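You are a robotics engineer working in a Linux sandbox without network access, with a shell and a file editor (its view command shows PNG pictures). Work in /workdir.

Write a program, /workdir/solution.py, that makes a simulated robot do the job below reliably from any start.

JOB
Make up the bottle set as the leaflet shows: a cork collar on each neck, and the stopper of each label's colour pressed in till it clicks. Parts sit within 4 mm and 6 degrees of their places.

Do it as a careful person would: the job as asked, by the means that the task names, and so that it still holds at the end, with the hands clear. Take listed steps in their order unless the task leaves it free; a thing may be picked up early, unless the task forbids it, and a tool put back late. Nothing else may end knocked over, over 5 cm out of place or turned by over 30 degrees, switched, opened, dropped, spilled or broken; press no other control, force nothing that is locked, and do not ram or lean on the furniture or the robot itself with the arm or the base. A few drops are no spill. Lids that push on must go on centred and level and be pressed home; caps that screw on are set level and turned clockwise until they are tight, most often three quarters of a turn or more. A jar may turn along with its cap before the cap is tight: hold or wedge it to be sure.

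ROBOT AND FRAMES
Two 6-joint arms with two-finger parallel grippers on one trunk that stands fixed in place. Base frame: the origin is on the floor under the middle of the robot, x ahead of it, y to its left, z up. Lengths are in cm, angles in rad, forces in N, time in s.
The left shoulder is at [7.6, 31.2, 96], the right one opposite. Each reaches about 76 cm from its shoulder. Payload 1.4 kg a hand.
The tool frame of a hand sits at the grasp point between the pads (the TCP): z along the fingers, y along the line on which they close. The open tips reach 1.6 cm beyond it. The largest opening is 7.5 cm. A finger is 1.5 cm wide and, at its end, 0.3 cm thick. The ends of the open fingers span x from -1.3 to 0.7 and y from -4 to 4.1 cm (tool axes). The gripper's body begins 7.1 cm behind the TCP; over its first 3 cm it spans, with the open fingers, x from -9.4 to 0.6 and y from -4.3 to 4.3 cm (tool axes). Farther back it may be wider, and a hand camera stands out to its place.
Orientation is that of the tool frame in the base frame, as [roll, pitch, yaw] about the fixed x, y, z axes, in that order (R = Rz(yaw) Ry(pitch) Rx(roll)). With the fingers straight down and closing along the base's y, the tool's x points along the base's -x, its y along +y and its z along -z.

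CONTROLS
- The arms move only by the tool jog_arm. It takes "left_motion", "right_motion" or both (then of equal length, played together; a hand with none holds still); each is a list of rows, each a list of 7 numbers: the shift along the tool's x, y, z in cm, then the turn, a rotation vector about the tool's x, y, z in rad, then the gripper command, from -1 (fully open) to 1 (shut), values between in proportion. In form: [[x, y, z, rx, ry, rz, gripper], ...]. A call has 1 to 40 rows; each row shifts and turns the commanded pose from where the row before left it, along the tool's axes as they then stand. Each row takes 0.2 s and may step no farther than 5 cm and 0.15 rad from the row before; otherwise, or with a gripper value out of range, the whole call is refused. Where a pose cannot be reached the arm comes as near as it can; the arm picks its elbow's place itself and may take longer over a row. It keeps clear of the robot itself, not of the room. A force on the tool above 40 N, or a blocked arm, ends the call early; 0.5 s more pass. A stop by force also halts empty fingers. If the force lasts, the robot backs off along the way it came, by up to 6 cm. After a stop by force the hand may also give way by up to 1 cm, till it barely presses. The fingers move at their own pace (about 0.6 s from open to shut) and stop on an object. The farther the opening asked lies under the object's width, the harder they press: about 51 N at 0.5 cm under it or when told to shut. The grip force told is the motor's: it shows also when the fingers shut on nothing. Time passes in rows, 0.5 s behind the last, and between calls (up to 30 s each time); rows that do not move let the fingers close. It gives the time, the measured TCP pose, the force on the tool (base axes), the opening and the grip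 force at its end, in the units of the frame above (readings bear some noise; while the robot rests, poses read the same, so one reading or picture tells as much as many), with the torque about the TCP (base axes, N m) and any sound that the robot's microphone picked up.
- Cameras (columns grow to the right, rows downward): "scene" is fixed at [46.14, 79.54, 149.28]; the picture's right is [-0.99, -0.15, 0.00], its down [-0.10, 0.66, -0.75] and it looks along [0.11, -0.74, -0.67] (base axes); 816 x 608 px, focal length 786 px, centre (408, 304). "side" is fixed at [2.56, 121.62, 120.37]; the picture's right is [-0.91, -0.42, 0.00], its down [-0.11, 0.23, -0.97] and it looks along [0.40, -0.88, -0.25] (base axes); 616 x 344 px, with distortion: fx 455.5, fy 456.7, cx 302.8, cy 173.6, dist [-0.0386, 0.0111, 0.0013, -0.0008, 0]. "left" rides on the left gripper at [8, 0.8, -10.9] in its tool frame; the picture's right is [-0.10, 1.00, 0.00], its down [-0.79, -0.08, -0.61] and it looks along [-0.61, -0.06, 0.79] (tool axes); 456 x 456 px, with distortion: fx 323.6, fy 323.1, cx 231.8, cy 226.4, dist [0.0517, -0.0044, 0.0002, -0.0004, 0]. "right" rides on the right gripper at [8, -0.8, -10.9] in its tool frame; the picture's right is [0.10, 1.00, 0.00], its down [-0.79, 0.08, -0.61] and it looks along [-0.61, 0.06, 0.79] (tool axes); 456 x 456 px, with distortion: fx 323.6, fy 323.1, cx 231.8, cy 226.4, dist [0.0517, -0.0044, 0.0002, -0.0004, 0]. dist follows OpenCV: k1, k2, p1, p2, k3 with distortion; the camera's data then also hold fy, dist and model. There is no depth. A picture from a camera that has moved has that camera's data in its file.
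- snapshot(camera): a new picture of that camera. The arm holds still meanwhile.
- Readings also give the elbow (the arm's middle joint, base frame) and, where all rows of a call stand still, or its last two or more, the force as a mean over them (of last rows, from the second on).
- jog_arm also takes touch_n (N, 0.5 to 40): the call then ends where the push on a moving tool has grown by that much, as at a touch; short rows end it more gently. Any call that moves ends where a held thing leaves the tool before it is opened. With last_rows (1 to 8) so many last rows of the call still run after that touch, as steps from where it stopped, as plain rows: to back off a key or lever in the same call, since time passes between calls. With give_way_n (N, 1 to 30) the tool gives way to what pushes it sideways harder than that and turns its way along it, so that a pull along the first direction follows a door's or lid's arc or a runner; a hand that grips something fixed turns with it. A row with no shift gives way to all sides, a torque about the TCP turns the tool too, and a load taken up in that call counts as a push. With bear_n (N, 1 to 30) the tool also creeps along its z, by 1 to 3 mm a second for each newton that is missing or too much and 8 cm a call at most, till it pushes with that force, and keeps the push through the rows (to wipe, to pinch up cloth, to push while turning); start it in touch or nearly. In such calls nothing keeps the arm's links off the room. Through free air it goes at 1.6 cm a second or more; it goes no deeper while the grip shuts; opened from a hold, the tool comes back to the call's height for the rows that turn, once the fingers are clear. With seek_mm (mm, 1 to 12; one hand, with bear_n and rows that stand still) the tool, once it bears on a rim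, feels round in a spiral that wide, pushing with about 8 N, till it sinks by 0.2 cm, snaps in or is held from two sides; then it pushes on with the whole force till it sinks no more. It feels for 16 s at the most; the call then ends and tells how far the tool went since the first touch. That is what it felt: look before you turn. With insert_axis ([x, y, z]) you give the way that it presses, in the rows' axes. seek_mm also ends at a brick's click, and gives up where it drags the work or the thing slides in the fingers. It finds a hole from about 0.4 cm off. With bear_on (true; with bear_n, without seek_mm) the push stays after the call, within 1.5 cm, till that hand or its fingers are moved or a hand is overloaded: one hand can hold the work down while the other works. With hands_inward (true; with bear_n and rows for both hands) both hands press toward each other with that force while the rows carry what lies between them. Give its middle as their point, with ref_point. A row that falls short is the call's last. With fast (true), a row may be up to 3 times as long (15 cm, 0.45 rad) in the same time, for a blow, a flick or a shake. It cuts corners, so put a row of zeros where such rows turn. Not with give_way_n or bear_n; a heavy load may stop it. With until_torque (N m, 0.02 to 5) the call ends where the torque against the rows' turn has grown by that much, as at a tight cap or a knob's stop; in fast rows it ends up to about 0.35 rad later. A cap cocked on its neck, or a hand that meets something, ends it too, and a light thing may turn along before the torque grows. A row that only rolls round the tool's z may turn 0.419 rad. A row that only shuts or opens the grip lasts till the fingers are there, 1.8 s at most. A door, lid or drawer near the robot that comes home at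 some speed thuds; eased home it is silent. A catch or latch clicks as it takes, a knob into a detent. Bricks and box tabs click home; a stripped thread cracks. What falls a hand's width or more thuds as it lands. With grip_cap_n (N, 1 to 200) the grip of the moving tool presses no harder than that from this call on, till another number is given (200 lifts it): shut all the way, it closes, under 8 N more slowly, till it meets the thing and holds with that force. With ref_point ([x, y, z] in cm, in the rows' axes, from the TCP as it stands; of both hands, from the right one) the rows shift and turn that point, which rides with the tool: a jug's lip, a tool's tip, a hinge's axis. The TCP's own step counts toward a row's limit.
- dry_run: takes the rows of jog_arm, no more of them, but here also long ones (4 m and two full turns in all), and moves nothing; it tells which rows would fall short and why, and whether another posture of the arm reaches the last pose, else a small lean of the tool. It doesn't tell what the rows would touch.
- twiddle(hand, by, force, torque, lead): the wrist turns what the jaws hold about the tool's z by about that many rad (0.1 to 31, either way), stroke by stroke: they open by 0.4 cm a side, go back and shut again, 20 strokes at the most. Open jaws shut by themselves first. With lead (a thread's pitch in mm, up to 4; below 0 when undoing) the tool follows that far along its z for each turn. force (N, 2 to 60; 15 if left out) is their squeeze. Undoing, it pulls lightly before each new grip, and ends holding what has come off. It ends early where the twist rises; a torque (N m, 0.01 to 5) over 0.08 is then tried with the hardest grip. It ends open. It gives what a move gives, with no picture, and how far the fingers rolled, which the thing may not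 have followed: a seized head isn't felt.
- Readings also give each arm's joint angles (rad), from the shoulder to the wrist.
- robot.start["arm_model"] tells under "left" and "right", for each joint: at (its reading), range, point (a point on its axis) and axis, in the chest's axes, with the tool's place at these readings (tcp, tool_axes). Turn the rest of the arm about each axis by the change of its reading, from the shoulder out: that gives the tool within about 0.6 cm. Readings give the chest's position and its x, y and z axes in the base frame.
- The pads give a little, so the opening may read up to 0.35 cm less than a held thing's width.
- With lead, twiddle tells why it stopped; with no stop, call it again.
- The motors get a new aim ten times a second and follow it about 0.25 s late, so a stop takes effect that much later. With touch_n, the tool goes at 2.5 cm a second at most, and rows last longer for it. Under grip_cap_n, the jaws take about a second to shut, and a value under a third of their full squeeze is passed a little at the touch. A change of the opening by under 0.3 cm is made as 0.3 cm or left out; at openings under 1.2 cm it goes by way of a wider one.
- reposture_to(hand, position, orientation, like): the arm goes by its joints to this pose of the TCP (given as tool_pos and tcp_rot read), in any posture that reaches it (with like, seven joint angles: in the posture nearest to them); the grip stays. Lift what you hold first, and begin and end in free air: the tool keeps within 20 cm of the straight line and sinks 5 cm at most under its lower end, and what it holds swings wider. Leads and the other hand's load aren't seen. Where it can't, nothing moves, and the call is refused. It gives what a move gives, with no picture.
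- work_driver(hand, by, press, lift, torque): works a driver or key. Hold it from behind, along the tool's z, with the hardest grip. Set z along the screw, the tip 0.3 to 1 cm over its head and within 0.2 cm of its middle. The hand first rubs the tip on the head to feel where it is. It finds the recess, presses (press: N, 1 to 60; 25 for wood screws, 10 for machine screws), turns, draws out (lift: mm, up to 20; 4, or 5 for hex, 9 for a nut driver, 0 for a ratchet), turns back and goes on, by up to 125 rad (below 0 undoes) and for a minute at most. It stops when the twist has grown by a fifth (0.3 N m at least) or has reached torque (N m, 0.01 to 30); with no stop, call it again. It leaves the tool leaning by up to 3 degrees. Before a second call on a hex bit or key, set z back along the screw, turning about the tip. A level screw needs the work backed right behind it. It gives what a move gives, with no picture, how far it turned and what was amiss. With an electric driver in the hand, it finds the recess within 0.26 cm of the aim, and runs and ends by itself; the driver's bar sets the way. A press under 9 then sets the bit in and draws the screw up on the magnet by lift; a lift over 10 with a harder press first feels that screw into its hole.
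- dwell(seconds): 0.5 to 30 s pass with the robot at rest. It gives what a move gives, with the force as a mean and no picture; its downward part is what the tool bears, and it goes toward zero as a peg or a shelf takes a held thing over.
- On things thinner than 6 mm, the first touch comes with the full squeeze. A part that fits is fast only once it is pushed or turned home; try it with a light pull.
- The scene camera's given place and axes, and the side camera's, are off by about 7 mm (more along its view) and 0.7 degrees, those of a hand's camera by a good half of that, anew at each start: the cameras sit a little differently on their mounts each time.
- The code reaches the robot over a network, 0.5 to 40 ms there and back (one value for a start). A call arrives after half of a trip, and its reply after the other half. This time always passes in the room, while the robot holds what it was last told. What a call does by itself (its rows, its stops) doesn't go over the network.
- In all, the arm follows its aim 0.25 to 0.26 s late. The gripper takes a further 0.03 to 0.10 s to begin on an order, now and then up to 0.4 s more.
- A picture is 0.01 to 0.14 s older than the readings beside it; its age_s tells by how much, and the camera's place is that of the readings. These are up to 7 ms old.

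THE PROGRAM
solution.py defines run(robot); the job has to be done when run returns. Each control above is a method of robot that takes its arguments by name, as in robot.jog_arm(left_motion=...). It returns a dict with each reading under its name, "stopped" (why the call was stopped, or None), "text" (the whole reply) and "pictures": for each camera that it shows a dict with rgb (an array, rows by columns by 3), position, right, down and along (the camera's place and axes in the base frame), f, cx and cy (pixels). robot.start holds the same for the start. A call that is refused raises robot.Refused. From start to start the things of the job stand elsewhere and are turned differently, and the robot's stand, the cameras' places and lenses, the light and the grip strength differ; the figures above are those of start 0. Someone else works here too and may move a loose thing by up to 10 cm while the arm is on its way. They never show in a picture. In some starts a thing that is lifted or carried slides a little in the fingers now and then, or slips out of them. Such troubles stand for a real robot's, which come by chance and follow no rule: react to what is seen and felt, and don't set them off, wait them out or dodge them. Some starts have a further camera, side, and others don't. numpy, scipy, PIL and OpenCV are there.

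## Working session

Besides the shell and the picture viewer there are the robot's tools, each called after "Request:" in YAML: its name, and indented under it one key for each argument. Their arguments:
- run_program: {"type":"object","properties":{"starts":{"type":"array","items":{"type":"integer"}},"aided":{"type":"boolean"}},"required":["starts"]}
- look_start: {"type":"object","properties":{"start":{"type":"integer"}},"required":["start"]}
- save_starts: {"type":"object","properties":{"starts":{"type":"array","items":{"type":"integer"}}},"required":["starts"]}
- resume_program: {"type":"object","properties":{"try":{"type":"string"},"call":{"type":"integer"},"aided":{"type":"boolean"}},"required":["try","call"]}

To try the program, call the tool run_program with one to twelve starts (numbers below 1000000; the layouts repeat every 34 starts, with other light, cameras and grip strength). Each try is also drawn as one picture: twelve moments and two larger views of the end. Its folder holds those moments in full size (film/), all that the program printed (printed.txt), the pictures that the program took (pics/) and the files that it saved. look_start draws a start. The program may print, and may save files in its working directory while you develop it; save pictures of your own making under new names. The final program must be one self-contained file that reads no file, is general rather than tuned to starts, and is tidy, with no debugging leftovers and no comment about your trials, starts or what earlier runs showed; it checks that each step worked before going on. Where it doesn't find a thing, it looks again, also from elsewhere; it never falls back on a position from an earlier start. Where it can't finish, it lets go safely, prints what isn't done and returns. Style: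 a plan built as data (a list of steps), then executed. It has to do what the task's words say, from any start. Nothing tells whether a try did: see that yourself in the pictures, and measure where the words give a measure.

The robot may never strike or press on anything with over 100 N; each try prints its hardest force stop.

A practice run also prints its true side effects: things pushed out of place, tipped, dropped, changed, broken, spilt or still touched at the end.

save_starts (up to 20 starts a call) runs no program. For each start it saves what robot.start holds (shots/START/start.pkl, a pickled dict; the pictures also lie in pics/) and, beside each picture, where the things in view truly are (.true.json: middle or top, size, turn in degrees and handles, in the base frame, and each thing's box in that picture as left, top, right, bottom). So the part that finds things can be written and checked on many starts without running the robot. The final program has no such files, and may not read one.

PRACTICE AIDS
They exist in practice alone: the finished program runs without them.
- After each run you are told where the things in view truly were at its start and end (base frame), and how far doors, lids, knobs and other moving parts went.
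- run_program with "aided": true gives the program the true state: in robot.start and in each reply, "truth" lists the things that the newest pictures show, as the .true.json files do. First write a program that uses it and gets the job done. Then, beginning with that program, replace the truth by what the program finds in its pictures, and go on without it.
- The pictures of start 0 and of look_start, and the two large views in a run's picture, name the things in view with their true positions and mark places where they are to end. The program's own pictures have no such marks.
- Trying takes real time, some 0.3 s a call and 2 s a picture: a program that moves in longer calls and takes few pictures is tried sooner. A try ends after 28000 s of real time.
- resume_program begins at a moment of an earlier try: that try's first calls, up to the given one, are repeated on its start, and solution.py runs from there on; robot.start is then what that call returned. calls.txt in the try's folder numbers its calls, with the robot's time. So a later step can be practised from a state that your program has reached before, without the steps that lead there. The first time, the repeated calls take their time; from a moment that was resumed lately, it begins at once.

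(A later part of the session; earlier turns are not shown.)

```bash
cd /workdir; cat src/9_job.py
```

```text
# ------------------------------------------------------------------ the job

@dataclass(eq=False)
class Step:
    """Puts a part into its seat, which is given as the place of its foot in the frame of its base."""
    stage: int
    words: str
    part: Thing
    base: Thing
    seat: tuple
    clicks: bool = False
    needs: list = field(default_factory=list)
    clicked: bool = False

    def rim(self):
        """How far the mouth of the seat lies over the seat."""
        return self.base.shape.height - self.seat[2]

    def spot(self):
        return Spot(self.base.pose() @ pose(self.seat), self.rim() + 0.8, self.base)

    def offset(self):
        """Where the part's foot is, from its seat."""
        return carry(inverse(self.base.pose()), self.part.position()) - self.seat

    def done(self):
        if self.part.parent is not self.base:
            return False
        lean = length(self.part.local()[:2, 2]) * self.part.shape.height
        return self.clicked if self.clicks else lean < 0.8 and self.offset()[2] < 0.35

    def due(self):
        return not self.done() and all(need.done() for need in self.needs)


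@dataclass(eq=False)
class Fetch:
    """Brings a part from the end of the arms' reach to a handy place, before bottles in the stand bar the way."""
    words: str
    part: Thing
    stage, base, clicked = 0, None, False

    def spot(self):
        return None

    def due(self):
        distance = min(length((self.part.position() - arm_root(side))[:2]) for side in SIDES.values())
        return self.part.sightings > 0 and not isinstance(self.part.parent, Thing) and distance > 66


def make_plan(scene):
    """The leaflet's steps: bottles from the far end of the stand on, then collars, then stoppers."""
    holes = carry(scene.stand.pose(), np.outer(HOLES, X))
    collars = sorted(scene.collars, key=lambda collar: collar.position()[1])
    ranks = np.argsort(np.argsort(holes[:, 1]))
    plan = [Fetch(f"bring the {part.name} nearer", part) for part in scene.collars + scene.stoppers]
    for index in np.argsort(-length(holes - arm_root(1))):
        bottle, collar, stopper = scene.bottles[index], collars[ranks[index]], scene.stoppers[index]
        stand_up = Step(1, f"stand the {bottle.name} in its hole", bottle, scene.stand, (HOLES[index], 0, 0.8))
        slip_on = Step(2, f"put a collar on the {bottle.name}", collar, bottle, (0, 0, 7.8), needs=[stand_up])
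        press_in = Step(3, f"press the {stopper.name} into the {bottle.name}", stopper, bottle, (0, 0, 9.3),
                        clicks=True, needs=[stand_up, slip_on])
        plan += [stand_up, slip_on, press_in]
    return sorted(plan, key=lambda step: step.stage)


class Job:
    """Carries out steps with the arms, checking each move against pictures and readings."""
    AIMS = ((0, 0), (0, 0), (0.15, 0), (-0.1, 0.12), (-0.1, -0.12), (0.25, 0.1))  # outward and across, for each try
    SEATED_DOUBTS = {BOTTLE: (0.06, 0.06, 0.03, 0.003, 0.003, 0), COLLAR: (0.08, 0.08, 0.08, 0.01, 0.01, 0),
                     STOPPER: (0.02, 0.02, 0.04, 0.003, 0.003, 0)}
    ROUNDS, ATTEMPTS = 3, 7

    def __init__(self, robot):
        self.scene = Scene(robot)
        self.arms, self.belief, self.barred = self.scene.arms, self.scene.belief, []

    # moving about

    def lookout(self, arm, heading, radius, height, pitch):
        """A high pose that faces a heading; the arm swings outward only as far as the room is known to be free."""
        room = self.scene.width(arm.side) - abs(arm_root(arm.side)[1]) - 4
        swing = arm.side * min(arm.side * heading, np.arcsin(min(room / (radius + 14), 1)))
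        place = arm_root(arm.side) * (1, 1, 0) + (radius * np.cos(swing), radius * np.sin(swing), height)
        return pose(place, tool_rotation(heading, pitch))

    def route(self, arm, goal):
        """Joint readings that lead to a high pose above the things, drawn in as far as the leaflet requires."""
        balls = hand_balls(FULL_OPENING)
        if arm.load:
            balls = np.vstack([balls, part_balls(arm.load.shape, arm.load.local())])
        tall = Obstacles(thing for thing in self.scene.obstacles() if thing.shape in (LEAFLET, TRUNK))
        end, drawn_in = arm.linkage.solve(goal), arm.linkage.solve(self.lookout(arm, 0, 25, 104, 0.3))
        if end is None:
            raise Obstruction(f"the {arm.name} arm cannot reach there")
        routes = []
        for pull in (0.0, 0.4, 1.0):
            route, gap = [], np.inf
            for share in np.linspace(0, 1, 13)[1:-1]:
                joints = arm.joints + share * (end - arm.joints)
                joints[1:4] += pull * min(1, 3 * share, 3 - 3 * share) * (drawn_in - joints)[1:4]
                tool = arm.linkage.pose_at(joints)
                joints[1] -= max(0, CEILING - 0.5 - lowest(balls, tool)) / length(tool[:2, 3] - arm_root(arm.side)[:2])
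                gap = min(gap, tall.gap(carry(arm.linkage.pose_at(joints), balls[:, :3]), balls[:, 3]))
                route.append(joints)
            routes.append((min(gap, 2.5) - 0.2 * pull, route + [end]))
        return max(routes, key=lambda option: option[0])[1]

    def travel(self, arm, goal):
        self.clear_for(arm)
        arm.sync()
        arm.parked = False
        arm.follow(self.route(arm, goal))

    def clear_for(self, worker):
        """Parks the other arms at the sides."""
        for arm in self.arms:
            if arm is not worker and not arm.parked:
                arm.sync()
                arm.follow(self.route(arm, self.lookout(arm, 0.6 * arm.side, 16, 103, 0.05)))
                arm.parked = True

    # looking

    def look_at(self, target, arm, swing=0.0, radius=None):
        """Points a hand's camera at a place on the table and takes a picture."""
        way = target[:2] - arm_root(arm.side)[:2]
        heading = np.clip(np.arctan2(way[1], way[0]) + swing, -1.3, 1.3)
        radius = radius or np.clip(length(way) - 17, 17, 42)
        goal = self.lookout(arm, heading, radius, 104, np.interp(length(way), (20, 60), (-0.08, 0.3)))
        self.clear_for(arm)
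        if arm.passes(self.route(arm, goal)):
            self.travel(arm, goal)
            self.scene.look(arm.name)

    def look_over(self):
        """Takes a picture of the whole table with the arms out of the way."""
        self.clear_for(None)
        self.scene.look("scene")

    def nearest_first(self, place):
        return sorted(self.arms, key=lambda arm: length(place - arm_root(arm.side)))

    def locate(self, thing, enough=1):
        """Looks from more and more places till a thing has been seen often enough."""
        last = thing.position()
        near, far = self.nearest_first(last)
        views = [(last, near, 0.0), None, (last, far, 0.0), (last, near, 0.3), (last, near, -0.3)] if last.any() else [None]
        views += [(np.array([x, y * arm.side]), arm, 0.0) for arm in (near, far)
                  for x, y in ((25, 55), (55, 50), (62, 22), (55, -5), (30, 0), (27, 28))]
        for count, view in enumerate(views[:5] if thing.parent else views):
            if thing.sightings >= enough and not thing.missed:
                break
            self.scene.thorough = count > 0
            if count == 4 and thing.missed and thing.shape.walls and not thing.parent:
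                self.scene.lose(thing)
            self.look_at(*view) if view else self.look_over()
        self.scene.thorough = False
        return thing.sightings >= enough and not thing.missed

    def survey(self):
        """Finds all things, and the front of the stand."""
        scene = self.scene
        self.look_over()
        for arm in self.arms:
            for heading in (-0.6, 0.25):
                self.travel(arm, self.lookout(arm, heading * arm.side, 22, 106, 0.35))
                scene.look(arm.name)
        for thing in scene.things:
            self.locate(thing, 1 if thing is scene.leaflet else 2)
        if not scene.stand.sightings:
            raise Setback("the stand is nowhere to be seen")
        for radius, arm in itertools.product((17, 30), self.arms):
            if scene.plate_evidence < 0.3:
                self.look_at(scene.stand.position(), arm, radius=radius)
        if scene.plate_evidence < 0.05:
            raise Setback("the front of the stand cannot be told")

    def check(self, arm, thing):
        """Takes a picture with a hand's camera; the work goes on only if all is as it was planned for."""
        for moved in self.scene.look(arm.name):
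            if moved is thing or (thing and thing.rides(moved)) or length((moved.position() - arm.pose()[:3, 3])[:2]) < 25:
                raise Setback(f"the {moved.name} is not where it was")
        for needed in self.scene.things:
            if needed.missed and thing and (needed is thing or thing.rides(needed)):
                raise Setback(f"the {needed.name} is not to be seen")

    # handling

    def holder_of(self, part):
        return next((arm for arm in self.arms if arm.load is part), None)

    def next_visit(self, step, tiers=(0, 1, 2)):
        """The first visit of the best next move of a step's part that the robot can follow."""
        part, goal = step.part, step.spot()
        for margins in MARGINS:
            seated = goal and part.parent is step.base
            start = Spot(part.pose(), goal.rise, step.base) if seated else Spot(part.pose(), leans=margins.leans)
            for _ in range(5):
                planner = Planner(self.arms, self.scene.obstacles(), part, margins, self.barred)
                visits = planner.next_visits(None if planner.holder else start, goal, self.scene.free_places(), tiers)
                if not visits:
                    break
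                arm = visits[0].arm
                self.clear_for(arm)
                refused = [visit for visit in visits if not arm.passes(self.route(arm, visit.perch) + arm.straight(
                    visit.perch, visit.lifted) + arm.straight(visit.lifted, visit.work()))]
                if not refused:
                    return visits[0]
                self.barred += refused
        raise DeadEnd(f"no hand has a way for the {part.name}")

    def come_to(self, visit, thing):
        self.travel(visit.arm, visit.perch)
        self.check(visit.arm, thing)
        visit.arm.way_out = [visit.lifted, visit.perch]

    def grip(self, part, visit):
        arm = visit.arm

        def work(height=0.0):
            return shifted(part.pose() @ visit.spin @ inverse(visit.hold), Z * height)

        arm.opening = visit.opening
        self.come_to(visit, part)
        arm.glide(work(visit.spot.rise), work(0.5))
        self.check(arm, part)
        for _ in range(3):
            arm.glide(work(), free=False)
            error = length((carry(arm.pose(), PINCH) - carry(work(), PINCH)) * (0.55, 0.55, 1))
            if error < 0.27:
                break
        if error > 0.6:
            raise Obstruction(f"the hand did not get down to the {part.name}")
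        arm.set_opening(0)
        if not arm.holds(part.shape):
            arm.set_opening(visit.opening)
            part.missed = True
            raise Setback(f"the fingers did not close on the {part.name}")
        seen = inverse(arm.pose()) @ part.pose()
        pinch = carry(seen, Z * GRIP_HEIGHT[part.shape.name]) * (1, 0, 1)
        hold = hold_for(part.shape, np.arctan2(-seen[0, 2], -seen[2, 2]), pinch=pinch)
        part.attach(arm.linkage, hold, (0.1, 0.04, 0.06, 0.008, 0.02, 0))
        off_middle = np.sqrt(max(0, part.shape.radius ** 2 - (arm.width / 2 + 0.08) ** 2))
        self.belief.loosen(part.block, off_middle * np.c_[np.r_[0.7 * hold[:3, 0], 0, 0, 0], np.r_[0, 0, 0, 0.2 * Y]])
        arm.load = part

    def let_go(self, visit, base, place, doubts):
        arm, part = visit.arm, visit.arm.load
        arm.load, part.missed = None, False
        part.attach(base, place, doubts)
        arm.ease()
        arm.set_opening(visit.opening)

    def set_down(self, part, visit):
        """Leaves the part on the table, to be taken again in another way."""
        arm, place = visit.arm, visit.spot.place @ visit.spin

        def work(height):
            return shifted(place @ inverse(part.local()), Z * height)

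        self.come_to(visit, None)
        arm.glide(work(1.2), work(0.7))
        self.check(arm, None)
        arm.glide(work(-0.15), free=False)
        arm.press([2])
        place[:2, 3] = part.position()[:2]
        self.let_go(visit, None, place, slack(part.shape, place, 0.3, 0.1))

    def jostle(self, base):
        """Allows for what a touch may have done to the stand and to a bottle in it."""
        self.belief.loosen(self.scene.stand.block, (0.06, 0.06, 0, 0, 0, 0.004))
        if base.shape is BOTTLE:
            self.belief.loosen(base.block, (0.04, 0.04, 0, 0.002, 0.002, 0))

    def enter(self, step, visit):
        """Brings the held part into the mouth of its seat, trying afresh where it lands on the rim."""
        arm, part, rim = visit.arm, step.part, step.rim()
        self.come_to(visit, step.base)
        for outward, across in self.AIMS:
            arm.glide(*(self.over_seat(step, visit, rim + height) for height in (1.8, 0.8)))
            self.check(arm, step.base)
            mouth = carry(step.base.pose(), step.seat + Z * rim)
            away = unit((mouth - arm_root(arm.side)) * (1, 1, 0))
            mouth += (outward + 0.03) * away + across * np.cross(Z, away)
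            arm.line_up(part.local()[:3, 3], mouth, 0.12 if part.shape is BOTTLE else 0.07)
            arm.sink(part.local()[:3, 3], mouth[2] - 1.3)
            if step.offset()[2] > rim - 0.5:
                arm.lean_to(arm.command + 2.5 * arm.levers(arm.joints) / arm.STIFFNESS)
            self.jostle(step.base)
            if step.offset()[2] < rim - 0.5:
                return
            arm.ease()
            arm.linkage.doubt()
            self.belief.loosen(part.block, np.c_[np.r_[0.2 * part.local()[:3, 0], 0, 0, 0]])
        raise Obstruction(f"the {part.name} does not find its way in")

    @staticmethod
    def over_seat(step, visit, height):
        """The tool's pose that holds the part at a height over its seat."""
        return shifted(step.spot().place, Z * height) @ visit.spin @ inverse(step.part.local())

    def seat(self, step, visit):
        """Lowers the held part into its seat, presses it home and lets go."""
        arm, part = visit.arm, step.part
        arm.glide(self.over_seat(step, visit, -0.1), pace=0.25, free=False)
        try:
            if step.clicks:
                arm.press(range(6, 48, 5), lambda: arm.heard_click)
            else:
                arm.press((4, 8, 12, 16), lambda: step.offset()[2] < 0.25)
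        except Setback:
            if not arm.heard_click:
                raise
        self.jostle(step.base)
        if not (arm.heard_click if step.clicks else step.offset()[2] < 0.5):
            raise Setback(f"the {part.name} does not go home")
        step.clicked = arm.heard_click
        self.let_go(visit, step.base, pose(step.seat), self.SEATED_DOUBTS[part.shape])

    def recover(self, step):
        """Brings the hands up after a setback, and notes where a part that has left them may be."""
        for arm in self.arms:
            for _ in range(4):
                if arm.load and not arm.holds(arm.load.shape):
                    over_seat = step.base and arm.load is step.part and length(step.offset()[:2]) < 1.0
                    self.scene.lose(arm.load)
                    if over_seat:
                        step.part.attach(step.base, pose(step.seat), (0.1, 0.1, 0.3, 0.03, 0.03, 0))
                        step.part.sightings = 1
                    arm.load, arm.opening = None, max(arm.width, 2 * arm.load.shape.radius + 0.8)
                try:
                    arm.set_opening(0 if arm.load else arm.opening)
                    arm.withdraw()
                    break
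                except Setback:
                    continue

    def attempt(self, step):
        """Makes the next move of a step."""
        part = step.part
        for thing in filter(None, (self.scene.stand, step.base, part)):
            if not self.holder_of(thing) and not self.locate(thing):
                raise DeadEnd(f"the {thing.name} is nowhere to be seen")
        if step.due():
            self.pay(self.next_visit(step), step)

    def pay(self, visit, step):
        """Takes, seats or sets down the part; a visit that stops the arm is not tried again."""
        arm = visit.arm
        arm.heard_click = False
        try:
            if not arm.load:
                self.grip(step.part, visit)
            elif visit.spot.base:
                self.enter(step, visit)
            else:
                self.set_down(step.part, visit)
            if visit.spot.base:
                self.seat(step, visit)
            arm.withdraw()
        except Obstruction:
            self.barred.append(visit)
            raise
        self.scene.look(arm.name)

    def pursue(self, step, plan):
        """Works on a step till it is done or has failed too often; the hands end empty."""
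        setbacks = 0
        for _ in range(4 * self.ATTEMPTS):
            for other in plan:
                other.clicked &= other.part.parent is other.base
            giving_up = not step.due() or setbacks >= self.ATTEMPTS
            if giving_up and not self.holder_of(step.part):
                return
            try:
                self.pay(self.next_visit(step, (1, 2)), step) if giving_up else self.attempt(step)
            except Setback as setback:
                print(f"{step.words}: {setback}")
                setbacks += 3 if isinstance(setback, DeadEnd) else 1
                self.recover(step)

    def review(self, plan):
        """Looks at the stand; a step whose part has left its seat is due again."""
        stand = self.scene.stand
        self.look_at(stand.position(), self.nearest_first(stand.position())[0])
        for step in plan:
            if step.base and step.done() and self.locate(stand):
                self.locate(step.part, 2)

    def execute(self, plan):
        for stage in sorted({step.stage for step in plan}):
            steps = [step for step in plan if step.stage <= stage]
            for _ in range(self.ROUNDS):
                if not any(step.due() for step in steps):
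                    break
                self.barred = []
                for step in steps:
                    self.pursue(step, plan)
                self.review(steps)


def run(robot):
    job, plan = Job(robot), []
    try:
        job.survey()
        plan = make_plan(job.scene)
        job.execute(plan)
        job.clear_for(None)
    except Setback as setback:
        print("stopped:", setback)
    for words in [step.words for step in plan if step.base and not step.done()] if plan else ["the whole job"]:
        print("not done:", words)
```

```bash
cd /workdir; cat src/7_planning.py
```

```text
# ------------------------------------------------------------------ planning

CEILING = TABLE_HEIGHT + 16.0
PITCHES = sorted(np.radians(np.r_[-60:50:5, 47.5, 50:62, 70:151:10, -150:-69:10]), key=lambda pitch: abs(pitch - 0.25))
SPINS = [pose(rotation=turn(Z * angle)) for angle in np.radians(np.arange(0, 360, 10))]
PINCH = np.array([0.0, 0.0, 0.9])
GRIP_HEIGHT = {"bottle": 5.4, "collar": 0.95, "stopper": 2.8}
RELAY_COST = 2.5


@dataclass
class Margins:
    """How much room a grip has; the later ones of the list are for parts that are hemmed in or far away."""
    play: float  # of the open fingers round the part
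    gap: float  # between the hand and other things
    table: float  # between the hand's body and the table
    elbow: float  # its least bend
    ahead: float = 0.0  # of the part's axis beyond the pinch
    leans: tuple = (0.0,)  # of the hand to either side, as it takes the part


MARGINS = (Margins(2.2, 0.3, 0.8, 0.5), Margins(1.2, 0.3, 0.5, 0.42), Margins(1.0, 0.0, 0.25, 0.42, 0.4),
           Margins(1.0, 0.2, 0.2, 0.42, 0.9, (0.0, -0.35, 0.35)), Margins(0.8, 0.2, 0.2, 0.38, 1.3, (0.0, -0.45, 0.45)),
           Margins(0.8, -0.15, 0.1, 0.35, 0.4), Margins(0.8, 0.0, 0.1, 0.35, 1.7))


def hold_for(shape, pitch, ahead=0.0, pinch=PINCH):
    """The pose in the tool's frame of a round part that is gripped at a pitch to its axis."""
    rotation = tool_rotation(0, pitch).T
    return pose(pinch + rotation @ (ahead, 0, -GRIP_HEIGHT[shape.name]), rotation)


def hand_balls(opening):
    """Centres and radii of balls that stand for the hand, in the tool's frame."""
    balls = []
    for z, sign in itertools.product((1.4, 0.4, -0.6, -1.6, -3, -4.4, -5.8, -7.1), (1, -1)):
        back, thick = np.interp(-z, (-1.6, 0, 7.1), (-0.5, -1.9, -8)), np.interp(-z, (-1.4, 1.3, 7.1), (0.3, 0.7, 3.1))
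        balls += [(x, sign * (opening / 2 + y), z, 0) for x in (0.7, back / 2, back) for y in (0, thick)]
    balls += [(x, y, -8.3, 1.5) for x in (-8, -5.6, -3.2, -0.8) for y in (-3.2, 0, 3.2)]
    balls += [(-4.4, 0, z, 3) for z in (-12, -15, -18)] + [(-9.5, 0, -19.5, 4)]
    balls += [(x, 0, -12.5, 1.1) for x in (0, 2, 4, 6)]
    balls += [(x, y, z, 0.4) for x, z in ((7.7, -11.85), (9, -10.85), (10, -12.15), (8.7, -13.15)) for y in (-1.7, 0, 1.7)]
    return np.array(balls)


def part_balls(shape, hold):
    """The same for a part whose pose in the tool's frame is hold."""
    points = np.vstack([ring(solid.radius + 0.05, z, count=10)[0] for solid in shape.solids
                        for z in np.linspace(solid.low, solid.high, 2 + int((solid.high - solid.low) / 3))])
    return np.c_[carry(hold, points), np.zeros(len(points))]


def lowest(balls, tool):
    return (balls[:, :3] @ tool[2, :3] - balls[:, 3]).min() + tool[2, 3]


class Obstacles:
    """Things as they are believed to stand, for measuring gaps to them."""

    def __init__(self, things):
        self.entries = [(thing, inverse(thing.pose()), thing.position()) for thing in things]

    def gap(self, centres, radii, skip=None):
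        least = np.inf
        for thing, back, position in self.entries:
            extent = thing.shape.radius + 3 + (thing.shape.height if back[2, 2] < 0.9 else 0)
            near = length(centres[:, :2] - position[:2]) - radii < extent
            if thing is not skip and near.any():
                least = min(least, (thing.shape.distance(carry(back, centres[near])) - radii[near]).min())
        return least

    def sweep(self, balls, start, end, skip=None):
        """The least gap of balls on a straight way."""
        shift = end[:3, 3] - start[:3, 3]
        centres = carry(start, balls[:, :3]) + np.linspace(0, 1, int(length(shift) / 1.2) + 2)[:, None, None] * shift
        return self.gap(centres.reshape(-1, 3), np.tile(balls[:, 3], len(centres)), skip)

    def hide(self, target, eye, base):
        """Whether anything but the base and what it bears stands between the eye and a target."""
        return any(thing.shape.hides(carry(back, [target]), carry(back, eye), 0.4).any()
                   for thing, back, _ in self.entries if not base or not (thing is base or thing.rides(base)))


@dataclass(eq=False)
class Spot:
    """A pose for a part, how far it must rise from there to be free, and what it sits in or on."""
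    place: np.ndarray
    rise: float = 1.2
    base: Thing = None
    leans: tuple = (0.0,)


@dataclass
class Visit:
    """A way for a hand down to a spot: from the perch to the lifted pose, then straight down to its work."""
    arm: Arm
    spot: Spot
    spin: np.ndarray
    hold: np.ndarray
    opening: float
    cost: float = 0.0
    lifted: np.ndarray = None
    perch: np.ndarray = None

    def work(self):
        return self.spot.place @ self.spin @ inverse(self.hold)

    def resembles(self, other):
        step = inverse(self.work()) @ other.work()
        return self.arm is other.arm and length(step[:3, 3]) < 2 and length(turn_vector(step[:3, :3])) < 0.3


class Planner:
    """Rates ways of taking and placing one part."""

    def __init__(self, arms, things, part, margins, barred=()):
        self.part, self.margins, self.barred = part, margins, barred
        self.arms = [arm for arm in arms if arm.load in (None, part)]
        self.obstacles = Obstacles(thing for thing in things if thing is not part and not thing.rides(part))
        self.opening = 2 * part.shape.radius + margins.play
        self.hand = hand_balls(self.opening)
        self.holder = next((arm for arm in arms if arm.load is part), None)
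        self.successor = Planner(arms, things, part, replace(margins, ahead=0.0), barred) if margins.ahead else None
        self.visits = {}

    def posture_cost(self, arm, tool):
        joints = arm.linkage.solve(tool)
        if joints is None or joint_margin(joints) < 0.06 or joints[2] < self.margins.elbow or abs(joints[0]) > 1.9:
            return np.inf
        return (max(0, 0.2 - joint_margin(joints)) * 8 + max(0, 0.9 - joints[2]) * 4
                + 0.5 * (joints[4] - np.pi / 2) ** 2 + 0.1 * joints[5] ** 2)

    def complete(self, visit):
        """Adds the best way out, and the cost of tight gaps and of a blocked view; false if there is none."""
        arm, work, base, obstacles = visit.arm, visit.work(), visit.spot.base, self.obstacles
        lifted = visit.lifted = shifted(work, Z * visit.spot.rise)
        points = forward(arm.side, arm.linkage.solve(work))[1]
        gap = min(obstacles.sweep(self.hand, work, lifted), obstacles.gap(np.linspace(points[2], points[4], 8), np.full(8, 4.0)))
        if gap < self.margins.gap or any(visit.resembles(other) for other in self.barred):
            return False
        held, target = part_balls(self.part.shape, visit.hold), carry(visit.spot.place, Z * self.part.shape.height / 2)
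        climb = max(CEILING - lowest(np.vstack([self.hand, held]), lifted), 3.0)
        inward = unit((arm_root(arm.side) - target) * (1, 1, 0))
        ways = []
        for penalty, way in ((0, -work[:3, 2]), (0.15, Z - work[:3, 2]), (0.3, Z), (0.4, Z + 0.35 * inward - work[:3, 2] / 2)):
            perch = shifted(lifted, way * climb / way[2])
            posture = max(self.posture_cost(arm, place) for place in (lifted, perch))
            if np.isfinite(posture):
                tight = min(gap, obstacles.sweep(self.hand, lifted, perch), obstacles.sweep(held, lifted, perch, base) + 0.3)
                blocked = np.mean([obstacles.hide(target, carry(place, (8, 0, -10.9)), base) for place in (lifted, perch)])
                if tight >= self.margins.gap:
                    ways.append((penalty + 0.3 * posture + 1.5 * max(0, 1.8 - tight) ** 2 + 1.5 * blocked, perch))
                    if tight > 1.8 and not blocked:
                        break
        if ways:
            extra, visit.perch = min(ways, key=lambda option: option[0])
            visit.cost += extra
        return bool(ways)

    def best_visit(self, arm, spot, hold):
        """The best workable visit to a spot with the part held so, if there is one."""
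        if spot.base and length(carry(inverse(hold), PINCH)[:2]) > 0.85:
            return None
        options, best, bound = [], None, np.inf
        grip = pose(Z * GRIP_HEIGHT[self.part.shape.name])
        for lean, spin in itertools.product((grip @ pose(rotation=turn(X * lean)) @ inverse(grip) for lean in spot.leans), SPINS):
            visit = Visit(arm, spot, spin @ lean, hold, self.opening)
            work = visit.work()
            if (work[2, 2] < -0.45 and abs(work[2, 1]) < 0.55 and lowest(self.hand, work) > TABLE_HEIGHT - 0.1
                    and lowest(self.hand[self.hand[:, 2] < -3], work) > TABLE_HEIGHT + self.margins.table):
                visit.cost = self.posture_cost(arm, work) + 4 * abs(work[2, 1])
                options.append(visit)
        for visit in sorted(options, key=lambda option: option.cost):
            if visit.cost < bound - 0.15 and self.complete(visit) and visit.cost < bound:
                best, bound = visit, visit.cost
        return best

    def visit(self, arm, spot, pitch):
        if (arm, spot, pitch) not in self.visits:
            self.visits[arm, spot, pitch] = self.best_visit(arm, spot, hold_for(self.part.shape, pitch, self.margins.ahead))
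        return self.visits[arm, spot, pitch]

    def transfer(self, start, goal, bound=np.inf):
        """The cost and the visits of the cheapest way from start to goal in one grip; no start means from the hand."""
        if start is None:
            placing = self.best_visit(self.holder, goal, self.part.local())
            return (placing.cost, [placing]) if placing and placing.cost < bound else (np.inf, [])
        best = []
        for pitch, arm in itertools.product(PITCHES, self.arms):
            cost = (5 if goal.base else 1) * min(abs(pitch - 0.25), 1.3) ** 2
            for spot in (goal, start) if goal.base else (start, goal):
                visit = self.visit(arm, spot, pitch) if cost < bound - 0.15 else None
                cost += visit.cost if visit else np.inf
            if cost < bound:
                bound, best = cost, [self.visit(arm, start, pitch), self.visit(arm, goal, pitch)]
        return (bound if best else np.inf), best

    def onward(self, start, goal):
        """The cost of a later move, which has no need to reach ahead."""
        return (self.successor or self).transfer(start, goal)[0]

    def stations(self, goal, places, tier):
        """Where the part may go next, with the cost of going on: the goal, then standing rests, then lying ones."""
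        if tier == 0:
            return [(0.0, goal)] if goal else []
        shape = self.part.shape
        room = np.array([shape.radius if tier == 1 else shape.height / 2 + 1])
        free = [place for place in places if self.obstacles.gap(np.array([[*place, TABLE_HEIGHT + 1]]), room) > 2.5]
        rests = [Spot(shape.resting(0, 0, place)) for place in free[:12 if tier == 1 else 4]]
        if tier == 1:
            return [(RELAY_COST + (self.onward(rest, goal) if goal else 0.03 * rank), rest) for rank, rest in enumerate(rests)]
        stations = []
        for rest, heading in itertools.product(rests, np.radians(np.arange(0, 360, 45))):
            lying, tipped = (Spot(shape.resting(tilt, heading, rest.place[:2, 3])) for tilt in (shape.tilts[1], 1.8))
            onward = 2 * RELAY_COST + self.onward(lying, rest)
            stations += [(onward, lying), (onward + 1, tipped)]
        return stations

    def next_visits(self, start, goal, places, tiers=(0, 1, 2)):
        """The visits of the best next move: a taking and a placing, or a placing alone for a part in a hand."""
        if start and not any(self.visit(arm, start, pitch) for pitch in PITCHES for arm in self.arms):
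            return []
        least, best = np.inf, []
        for tier in tiers:
            if least < (0, RELAY_COST + 1, np.inf)[tier]:
                break
            for onward, spot in sorted(self.stations(goal, places, tier), key=lambda station: station[0]):
                cost, visits = self.transfer(start, spot, least - onward) if onward < least else (np.inf, [])
                if visits:
                    least, best = onward + cost, visits
        return best
```

```bash
cd /workdir; cat src/6_arm.py src/8_scene.py
```

```text
# ------------------------------------------------------------------ arms

class Arm:
    """One arm with its hand and camera. Goals are true poses; friction and the load's weight are fed forward."""
    FRICTION = np.array([0.0063, 0.0072, 0.0068, 0.012, 0.0115, 0.0102])
    FRICTION_BY_LOAD = np.array([0.0, 0.0015, 0.0015, 0.005, 0.008, 0.0])
    DROOP = np.array([0.0, 0.002, 0.0027, 0.0, 0.0, 0.0])
    STIFFNESS = np.array([80.0, 80.0, 80.0, 20.0, 10.0, 10.0])
    LENS_AXES = np.array([[-0.0975, -0.787, -0.609], [0.995, -0.077, -0.060], [0.0, -0.612, 0.791]])
    BOTTLE_WEIGHT = 1.2

    def __init__(self, robot, belief, name):
        self.robot, self.name, self.side = robot, name, SIDES[name]
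        self.linkage = Linkage(belief, self.side)
        mirror = np.array([[self.side, 1, 1], [1, self.side, self.side], [1, 1, 1]])
        mount = pose((8.0, 0.78 * self.side, -10.9), Rotation.from_matrix(self.LENS_AXES * mirror).as_matrix())
        self.camera = Frame(belief, self.linkage, mount, (0.27, 0.25, 0.36, 0.005, 0.005, 0.005))
        self.hand, self.links = Thing(belief, gripper(FULL_OPENING)), Thing(belief, Shape("arm", []))
        self.hand.parent = self.linkage
        self.reply, self.opening, self.load = robot.start, FULL_OPENING, None
        self.joints = self.read_joints()
        self.assume_at_rest()
        self.direction, self.extra_friction, self.way_out = np.zeros(6, int), np.zeros(6), []
        self.synced = self.parked = self.heard_click = False
        self.take(robot.start)

    def read_joints(self):
        rotation = Rotation.from_euler("xyz", self.reply[f"{self.name}_tcp_rot"]).as_matrix()
        joints = backward(self.side, pose(self.reply[f"{self.name}_tool_pos"], rotation))
        return np.delete(self.reply[f"{self.name}_joint angles"], 2) if joints is None else joints

    def take(self, reply):
        self.reply, self.push = reply, reply[f"{self.name}_contact_force"][2]
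        self.joints, self.width = self.read_joints(), reply[f"{self.name}_gripper_width"]
        self.heard_click |= any(line.startswith("heard") and ("snap" in line or "click" in line)
                                for line in reply["text"].splitlines())
        self.linkage.observe(self.joints, np.tanh((self.command - self.joints) / 0.004))
        self.hand.shape = gripper(self.width)
        self.links.shape = self.outline_links()

    def outline_links(self):
        """The room that the links, the wrist's motor and the camera's rod take up."""
        _, points, directions = forward(self.side, self.joints)
        points = carry(self.linkage.mounting(), points)
        palm, lens = carry(self.pose(), [(-4.4, 0, -13), (9, 0, -12)])
        bones = [(a, b, 4.2) for a, b in itertools.pairwise([*points[1:], palm])]
        bones += [(points[4], points[4] + 6.5 * self.side * directions[4], 3.5), (palm, lens, 1.6)]
        cube = np.array(list(itertools.product((-1, 1), repeat=3)))
        return Shape("arm", [Hull([*(a + half * cube), *(b + half * cube)]) for a, b, half in bones])

    def pose(self):
        return self.linkage.pose()

    def holds(self, shape):
        return -0.7 < self.width - 2 * shape.radius < 0.35

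    def rows(self, commands):
        """The rows for some joint commands, as finely as the robot takes them, and the commanded pose at their end."""
        rows, aim = [], self.aim
        for joints in commands:
            step = inverse(aim) @ forward(self.side, joints)[0]
            shift, twist = step[:3, 3].round(2), np.radians(np.degrees(turn_vector(step[:3, :3])).round(2))
            rows.append([*shift.tolist(), *twist.tolist(), 1 - 2 * self.opening / FULL_OPENING])
            aim = aim @ pose(shift, turn(twist))
        return {f"{self.name}_motion": rows}, aim

    def assume_at_rest(self):
        """Takes the commanded pose to be the measured one."""
        self.command, self.aim = self.joints, forward(self.side, self.joints)[0]

    def passes(self, route):
        """Whether the robot would let the arm through these joint readings."""
        try:
            return "fall short" not in self.robot.dry_run(**self.rows(route)[0])["text"]
        except self.robot.Refused:
            return False

    def stride(self, start, end):
        """The share of a full row that a joint step takes."""
        step = inverse(forward(self.side, start)[0]) @ forward(self.side, end)[0]
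        return max(length(step[:3, 3]) / 4.5, length(turn_vector(step[:3, :3])) / 0.13, np.abs(end - start).max() / 0.15)

    def play(self, goals):
        """Runs through joint commands, a row each unless the step is too long for one."""
        commands = [self.command]
        for goal in np.clip(goals, JOINT_LOW + 0.005, JOINT_HIGH - 0.005):
            commands += list(np.linspace(commands[-1], goal, int(self.stride(commands[-1], goal)) + 2)[1:])
        for first in range(1, len(commands), 40):
            part = commands[first:first + 40]
            rows, aim = self.rows(part)
            reply = self.robot.jog_arm(**rows)
            self.command, self.aim = part[-1], aim
            self.take(reply)
            trouble = reply["stopped"] or ("it fell short" if "out of reach" in reply["text"] else None)
            if trouble:
                self.synced = False
                self.assume_at_rest()
            if self.load and not self.holds(self.load.shape):
                raise Setback(f"the {self.load.name} slipped from the {self.name} hand")
            if trouble:
                raise Obstruction(f"the {self.name} arm stopped: {trouble}")

    def sync(self):
        """Pins the robot's commanded pose down, which a stop of either arm leaves unknown."""
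        tool = forward(self.side, self.joints)[0]
        angles = Rotation.from_matrix(tool[:3, :3]).as_euler("xyz")
        try:
            reply = self.robot.reposture_to(hand=self.name, position=tool[:3, 3].tolist(), orientation=angles.tolist(),
                                            like=np.insert(self.joints, 2, 0).tolist())
        except self.robot.Refused:
            return
        self.synced = not reply["stopped"]
        self.assume_at_rest()
        self.take(reply)

    def levers(self, joints):
        """The joints' torques (N m) that push the tool down with one newton."""
        tool, points, directions = forward(self.side, joints)
        return -0.01 * np.cross(directions, tool[:3, 3] - points)[:, 2]

    def order(self, joints, direction=0):
        """The command that makes the joints stop at some readings if they come in a direction; 0 urges them neither way."""
        weights = np.abs(gravity_torques(*forward(self.side, joints)))
        friction = self.FRICTION + self.FRICTION_BY_LOAD * weights + self.extra_friction
        weight = self.BOTTLE_WEIGHT if self.load and self.load.shape is BOTTLE else 0.0
        return joints + direction * friction - self.DROOP - weight * self.levers(joints) / self.STIFFNESS

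    def follow(self, route, pace=0.8, free=True):
        """Moves through joint readings, easing in and out; moves in free air teach the friction."""
        route = np.array([self.joints, *route])
        marks = np.cumsum([0] + [self.stride(a, b) + 1e-6 for a, b in itertools.pairwise(route)])
        count = int(marks[-1] / pace) + 2
        speeds = np.minimum(np.minimum(np.arange(count), np.arange(count)[::-1]) * 0.35 + 0.35, 1)
        places = np.cumsum(speeds) / speeds.sum() * marks[-1]
        commands, anchor = [self.command], self.joints.copy()
        for stop in np.array([np.interp(places, marks, column) for column in route.T]).T:
            moving = np.abs(stop - anchor) > 0.0008
            self.direction[moving], anchor[moving] = np.sign(stop - anchor)[moving], stop[moving]
            commands.append(np.where(moving, self.order(stop, self.direction), commands[-1]))
        self.play(commands[1:] + commands[-1:])
        if free and self.synced:
            shortfall = self.direction * (route[-1] - self.joints).clip(-0.008, 0.008) * (np.abs(route[-1] - route[0]) > 0.03)
            self.extra_friction = (self.extra_friction + 0.15 * shortfall).clip(-0.004, 0.008)

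    def straight(self, start, end):
        """Joint readings along the straight way between two poses."""
        shift, twist = end[:3, 3] - start[:3, 3], turn_vector(end[:3, :3] @ start[:3, :3].T)
        shares = np.linspace(0, 1, int(max(length(shift) / 2, length(twist) / 0.1)) + 2)[1:]
        route = [self.linkage.solve(pose(start[:3, 3] + k * shift, turn(k * twist) @ start[:3, :3]), self.direction)
                 for k in shares]
        if any(joints is None or joint_margin(joints) < -0.02 for joints in route):
            raise Obstruction(f"the {self.name} arm cannot reach there")
        return route

    def glide(self, *goals, pace=0.55, free=True):
        """Moves in straight lines through poses."""
        legs = [self.straight(a, b) for a, b in itertools.pairwise([self.pose(), *goals])]
        self.follow([joints for leg in legs for joints in leg], pace, free)

    def crossing(self, point, goal):
        """How far a point in the tool's frame misses a goal if the shoulder alone lowers it, and the slopes of that."""
        point = carry(self.pose(), point)
        slopes = twists_at(point, self.linkage.joint_motions())[:3]
        flatten = np.c_[np.eye(2), -slopes[:2, 1] / slopes[2, 1]]
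        return flatten @ (point - goal), flatten @ slopes

    def line_up(self, point, goal, tolerance):
        """Trims the first joint and the wrist, each with a short run-up, till the point would come down on the goal."""
        trim = np.zeros(6)
        for _ in range(6):
            miss, slopes = self.crossing(point, goal)
            steps = np.zeros(6)
            steps[[0, 3]] = np.linalg.solve(slopes[:, [0, 3]], -miss)
            chosen = np.abs(steps) * length(slopes.T) > tolerance
            if not chosen.any():
                return
            wanted, self.direction[chosen] = self.joints + steps.clip(-0.04, 0.04), 1
            resting = np.r_[self.command[0], self.order(self.joints)[1:]]
            run_up = np.where(chosen, self.order(wanted, -1) - 0.012, resting)
            arrival = np.where(chosen, self.order(wanted, 1) + trim, resting)
            self.play([run_up, run_up, (run_up + arrival) / 2, arrival, arrival])
            trim += 0.6 * chosen * (wanted - self.joints)

    def sink(self, point, height):
        """Lowers a point in the tool's frame to a height by the shoulder alone, while friction holds the other joints."""
        point, shoulder = carry(self.pose(), point), np.eye(6)[1]
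        start = self.order(self.joints, shoulder)
        step = (height - point[2]) / twists_at(point, self.linkage.joint_motions())[2, 1]
        start[0], self.direction[1] = (start[0] + self.command[0]) / 2, 1
        self.play([start + shoulder * step * share for share in (0, 0.2, 0.4, 0.6, 0.8, 1, 1)])

    def lean_to(self, command):
        self.play([*np.linspace(self.command, command, 4)[1:], command])

    def press(self, forces, enough=lambda: False):
        """Pushes straight down with one force after another till it is enough, then lets up; the hand keeps its place."""
        start, rest, trim = (self.command + self.order(self.joints)) / 2, self.joints, np.zeros(6)
        slopes = twists_at(self.pose()[:3, 3], self.linkage.joint_motions())[:2]
        for force in forces:
            torques = force * self.levers(rest)
            self.lean_to(start + trim + torques * (1 / self.STIFFNESS + Linkage.YIELD[0]))
            if enough() or self.push > 32:
                break
            drift = slopes @ (self.joints - rest - torques * Linkage.YIELD[0])
            trim[[0, 3]] -= np.linalg.solve(slopes[:, [0, 3]], drift).clip((-0.005, -0.03), (0.005, 0.03))
        self.lean_to(start)

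    def ease(self):
        """Takes all push off the hand."""
        for _ in range(3):
            self.lean_to(self.joints - self.DROOP)
            if abs(self.push) < 8:
                return

    def set_opening(self, opening):
        self.opening = min(opening, FULL_OPENING)
        self.play([self.command] * 3)

    def withdraw(self):
        """Leaves the work by the way that was planned for it."""
        while self.way_out and self.way_out[0][2, 3] < self.pose()[2, 3] + 0.2:
            self.way_out.pop(0)
        if self.way_out:
            first = self.way_out[0]
            straight_up = [shifted(self.pose(), Z * (first[2, 3] - self.pose()[2, 3]))] if len(self.way_out) > 1 else [first]
            self.glide(*straight_up, *self.way_out[1:])
        self.way_out = []


# ------------------------------------------------------------------ the scene

SET = (("green", "red"), ("brown", "black"), ("blue", "white"), ("clear", "yellow"))  # glass and label, from the left


class Scene:
    """All that is known of the table, kept up to date from pictures."""

    def __init__(self, robot):
        self.robot, self.belief = robot, Belief()
        belief, pictures = self.belief, robot.start["pictures"]
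        self.arms = [Arm(robot, belief, name) for name in SIDES]
        fixed = pictures["scene"]
        axes = Rotation.from_matrix(np.c_[fixed["right"], fixed["down"], fixed["along"]]).as_matrix()
        self.cameras = {arm.name: arm.camera for arm in self.arms}
        self.cameras["scene"] = Frame(belief, None, pose(fixed["position"], axes), [0.7] * 3 + [0.01] * 3)
        self.trunk, self.leaflet = Thing(belief, TRUNK), Thing(belief, LEAFLET, paints=("ink", "white"))
        self.stand = Thing(belief, STAND, paints=("dark wood", "hollow", "table"))
        self.holder = Thing(belief, HOLDER, paints=("pale wood", "hollow", "table"))
        self.bottles = [Thing(belief, BOTTLE, glass, (label, glass)) for glass, label in SET]
        self.stoppers = [Thing(belief, STOPPER, label, (label, "cork")) for _, label in SET]
        self.collars = [Thing(belief, COLLAR, "cork", ("cork",)) for _ in SET]
        for kind in (self.bottles, self.stoppers):
            for thing in kind:
                thing.rivals = [other.paints for other in kind if other is not thing]
        self.things = [self.stand, self.holder, self.leaflet, *self.bottles, *self.stoppers, *self.collars]
        self.plate_evidence, self.thorough, self.footprints = 0.0, False, []
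        for arm in self.arms:
            track(Picture(pictures[arm.name], arm.camera), [arm.hand], [])

    def obstacles(self):
        return [thing for thing in self.things if thing.sightings] + [self.trunk]

    def blockers(self, picture):
        links = [arm.links for arm in self.arms if arm.camera is not picture.camera]
        return self.obstacles() + [arm.hand for arm in self.arms] + links

    def look(self, camera):
        """Takes a picture and brings the belief up to date; returns the things that turned up in a new place."""
        picture = Picture(self.robot.snapshot(camera=camera)["pictures"][camera], self.cameras[camera])
        for arm in self.arms:
            if arm.load and arm.name == camera:
                self.watch_load(picture, arm)
        loads = [arm.load for arm in self.arms]
        standing = [thing for thing in self.things if thing.sightings and thing is not self.leaflet and thing not in loads]
        merits = {thing: self.verdict(picture, trace) for thing, trace in self.follow(picture, standing).items()}
        merits = {thing: float(merit) for thing, merit in merits.items() if merit is not None}
        for thing, merit in merits.items():
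            thing.missed = merit < 0.18
            thing.sightings += merit > 0.3
            if thing.missed and thing.sightings == 1:
                self.lose(thing)
        turned_up = []
        for thing in self.things:
            doubtful = not thing.sightings or thing.missed or (merits.get(thing, 1) < 0.45 and not thing.parent)
            if doubtful and thing not in loads and self.search(picture, thing, merits.get(thing, 0)):
                turned_up.append(thing)
        self.footprints += [thing.position()[:2] for thing in merits if thing.sightings == 2 and thing.parent is None]
        if self.stand.sightings and not self.stand.missed:
            self.read_plate(picture)
        return turned_up

    def verdict(self, picture, trace):
        """How well a picture bears out a thing's place and colours, or None where it cannot tell."""
        thing, familiar = trace.thing, trace.thing.sightings >= 2
        near = length(picture.camera.position() - thing.middle()) < 25
        if trace.share < 0.5 or not (near or steep(picture, thing.middle())):
            return trace.support if familiar and trace.share > 0.25 and trace.support > 0.55 else None
        if trace.end_on and thing.shape is BOTTLE:
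            return trace.support if trace.support < 0.1 or (familiar and trace.support > 0.45) else None
        paint = paint_match(picture, thing, self.blockers(picture))
        return trace.support * (max(paint, trace.support) if familiar else paint)

    def follow(self, picture, things):
        """Tracks the things; where they are off, it tries if doubting the arm or their seating explains that."""
        belief, linkage = self.belief, picture.camera.parent

        def agreement(traces, witnesses):
            heard = [traces[thing] for thing in witnesses if thing in traces and not traces[thing].end_on]
            shares = np.array([trace.share for trace in heard])
            return shares @ [trace.support for trace in heard] / shares.sum() if shares.sum() > 0.25 else np.nan

        prior = belief.mean.copy(), belief.cov.copy()
        traces = track(picture, things, self.blockers(picture))
        outcome, suspects = (belief.mean, belief.cov), [(linkage, things)] if linkage else []
        suspects += [(thing, [thing] + [rider for rider in things if rider.rides(thing)]) for thing in traces if thing.parent]
        for suspect, witnesses in suspects:
            before = agreement(traces, witnesses)
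            if before < 0.5:
                belief.mean, belief.cov = prior[0].copy(), prior[1].copy()
                suspect.doubt()
                retried = track(picture, things, self.blockers(picture))
                if agreement(retried, witnesses) > max(0.58, before + 0.2):
                    return retried
                belief.mean, belief.cov = outcome
        return traces

    def watch_load(self, picture, arm):
        """Finds how the part now sits between the fingers, where it may have slid."""
        part, down = arm.load, -arm.pose()[2, :3]
        swing = np.r_[np.cross(Y, part.local()[:3, 3] - PINCH), Y]
        for slide, angle in ((0.08, 0.012), (0.6, 0.15)):
            self.belief.loosen(part.block, np.c_[np.r_[down * slide, 0, 0, 0], np.r_[X * slide / 3, 0, 0, 0], swing * angle])
            trace = track(picture, [part], self.blockers(picture)).get(part)
            part.missed = trace is None or trace.support < 0.4
            if not part.missed:
                return

    def search(self, picture, thing, merit_now):
        """Looks for a thing that is not where it was; tells whether it turned up somewhere else."""
        known = thing.sightings or thing.missed
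        blockers = [other for other in self.blockers(picture) if other is not thing and (other.parent or not other.missed)]
        tilts = thing.shape.tilts if known or self.thorough else thing.shape.tilts[:1]
        merit, place = find(picture, thing, blockers, tilts, 15.0 if thing.sightings else np.inf)
        if merit < max(0.6 if thing.parent else 0.36 if self.thorough else 0.45, merit_now + 0.15):
            return False
        step = inverse(thing.pose()) @ place
        if thing.parent and length(step[:2, 3]) < 2 * thing.shape.radius:
            return False
        moved = not thing.sightings or length(step[:3, 3]) > 0.7 or step[2, 2] < 0.95
        doubts = slack(thing.shape, place, 5.0, 0.3) if thing is not self.leaflet else (5, 5, 1, 0.04, 0.04, 0.3)
        thing.attach(None, place, doubts)
        thing.sightings, thing.missed = 1 if moved else thing.sightings, False
        drop = fit(self.belief, [Trace(picture, thing, blockers + [thing])], self.belief.mean.copy(), (2, 2))[0]
        self.belief.cov = self.belief.cov - drop
        if thing is self.stand and moved:
            self.plate_evidence = min(self.plate_evidence, 0.1)
        return moved

    def read_plate(self, picture):
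        """Weighs which long side of the stand bears the brass plate, and keeps that side toward the stand's -y."""
        place, eye, blockers = self.stand.pose(), picture.camera.position(), self.blockers(picture)
        for sign in (1, -1):
            middle, ends = (carry(place, [(x, -3.85 * sign, z) for x in xs for z in (1.1, 1.5, 1.9)])
                            for xs in ((-4, -3, -1.5, 0, 1.5, 3, 4), (-12, -9, -7, 7, 9, 12)))
            middle, ends = (points[picture.covers(points) & ~hidden(points, eye, blockers, self.stand)]
                            for points in (middle, ends))
            squareness = -sign * unit(eye - place[:3, 3]) @ place[:3, 1]
            if len(middle) >= 9 and len(ends) >= 6 and squareness > 0.2:
                brass = picture.likeness("brass", middle).mean() - picture.likeness("brass", ends).mean()
                self.plate_evidence += sign * (brass - 0.2) * min(1, squareness / 0.4)
        if self.plate_evidence < 0:
            self.stand.home, self.plate_evidence = self.stand.home @ HALF_TURN, -self.plate_evidence

    def lose(self, thing):
        """Gives up the pose of a thing, but keeps its last place to search from."""
        thing.attach(None, thing.pose(), np.zeros(6))
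        thing.sightings, thing.missed = 0, True

    def width(self, side):
        """How far out to one side the room is known to be free: over the robot's platform and round the things."""
        return max([44.0] + [side * y + 10 for _, y in self.footprints])

    def free_places(self):
        """Places that must be on the table, because they lie amid things that stood on it; the handiest come first."""
        planes, grid = ConvexHull(self.footprints).equations, table_grid(5.0)[:, :2]
        grid = grid[(grid @ planes[:, :2].T + planes[:, 2]).max(1) < -1.5]
        return grid[np.argsort(length((grid - (38, 0)) * (1, 1.3)))]
```

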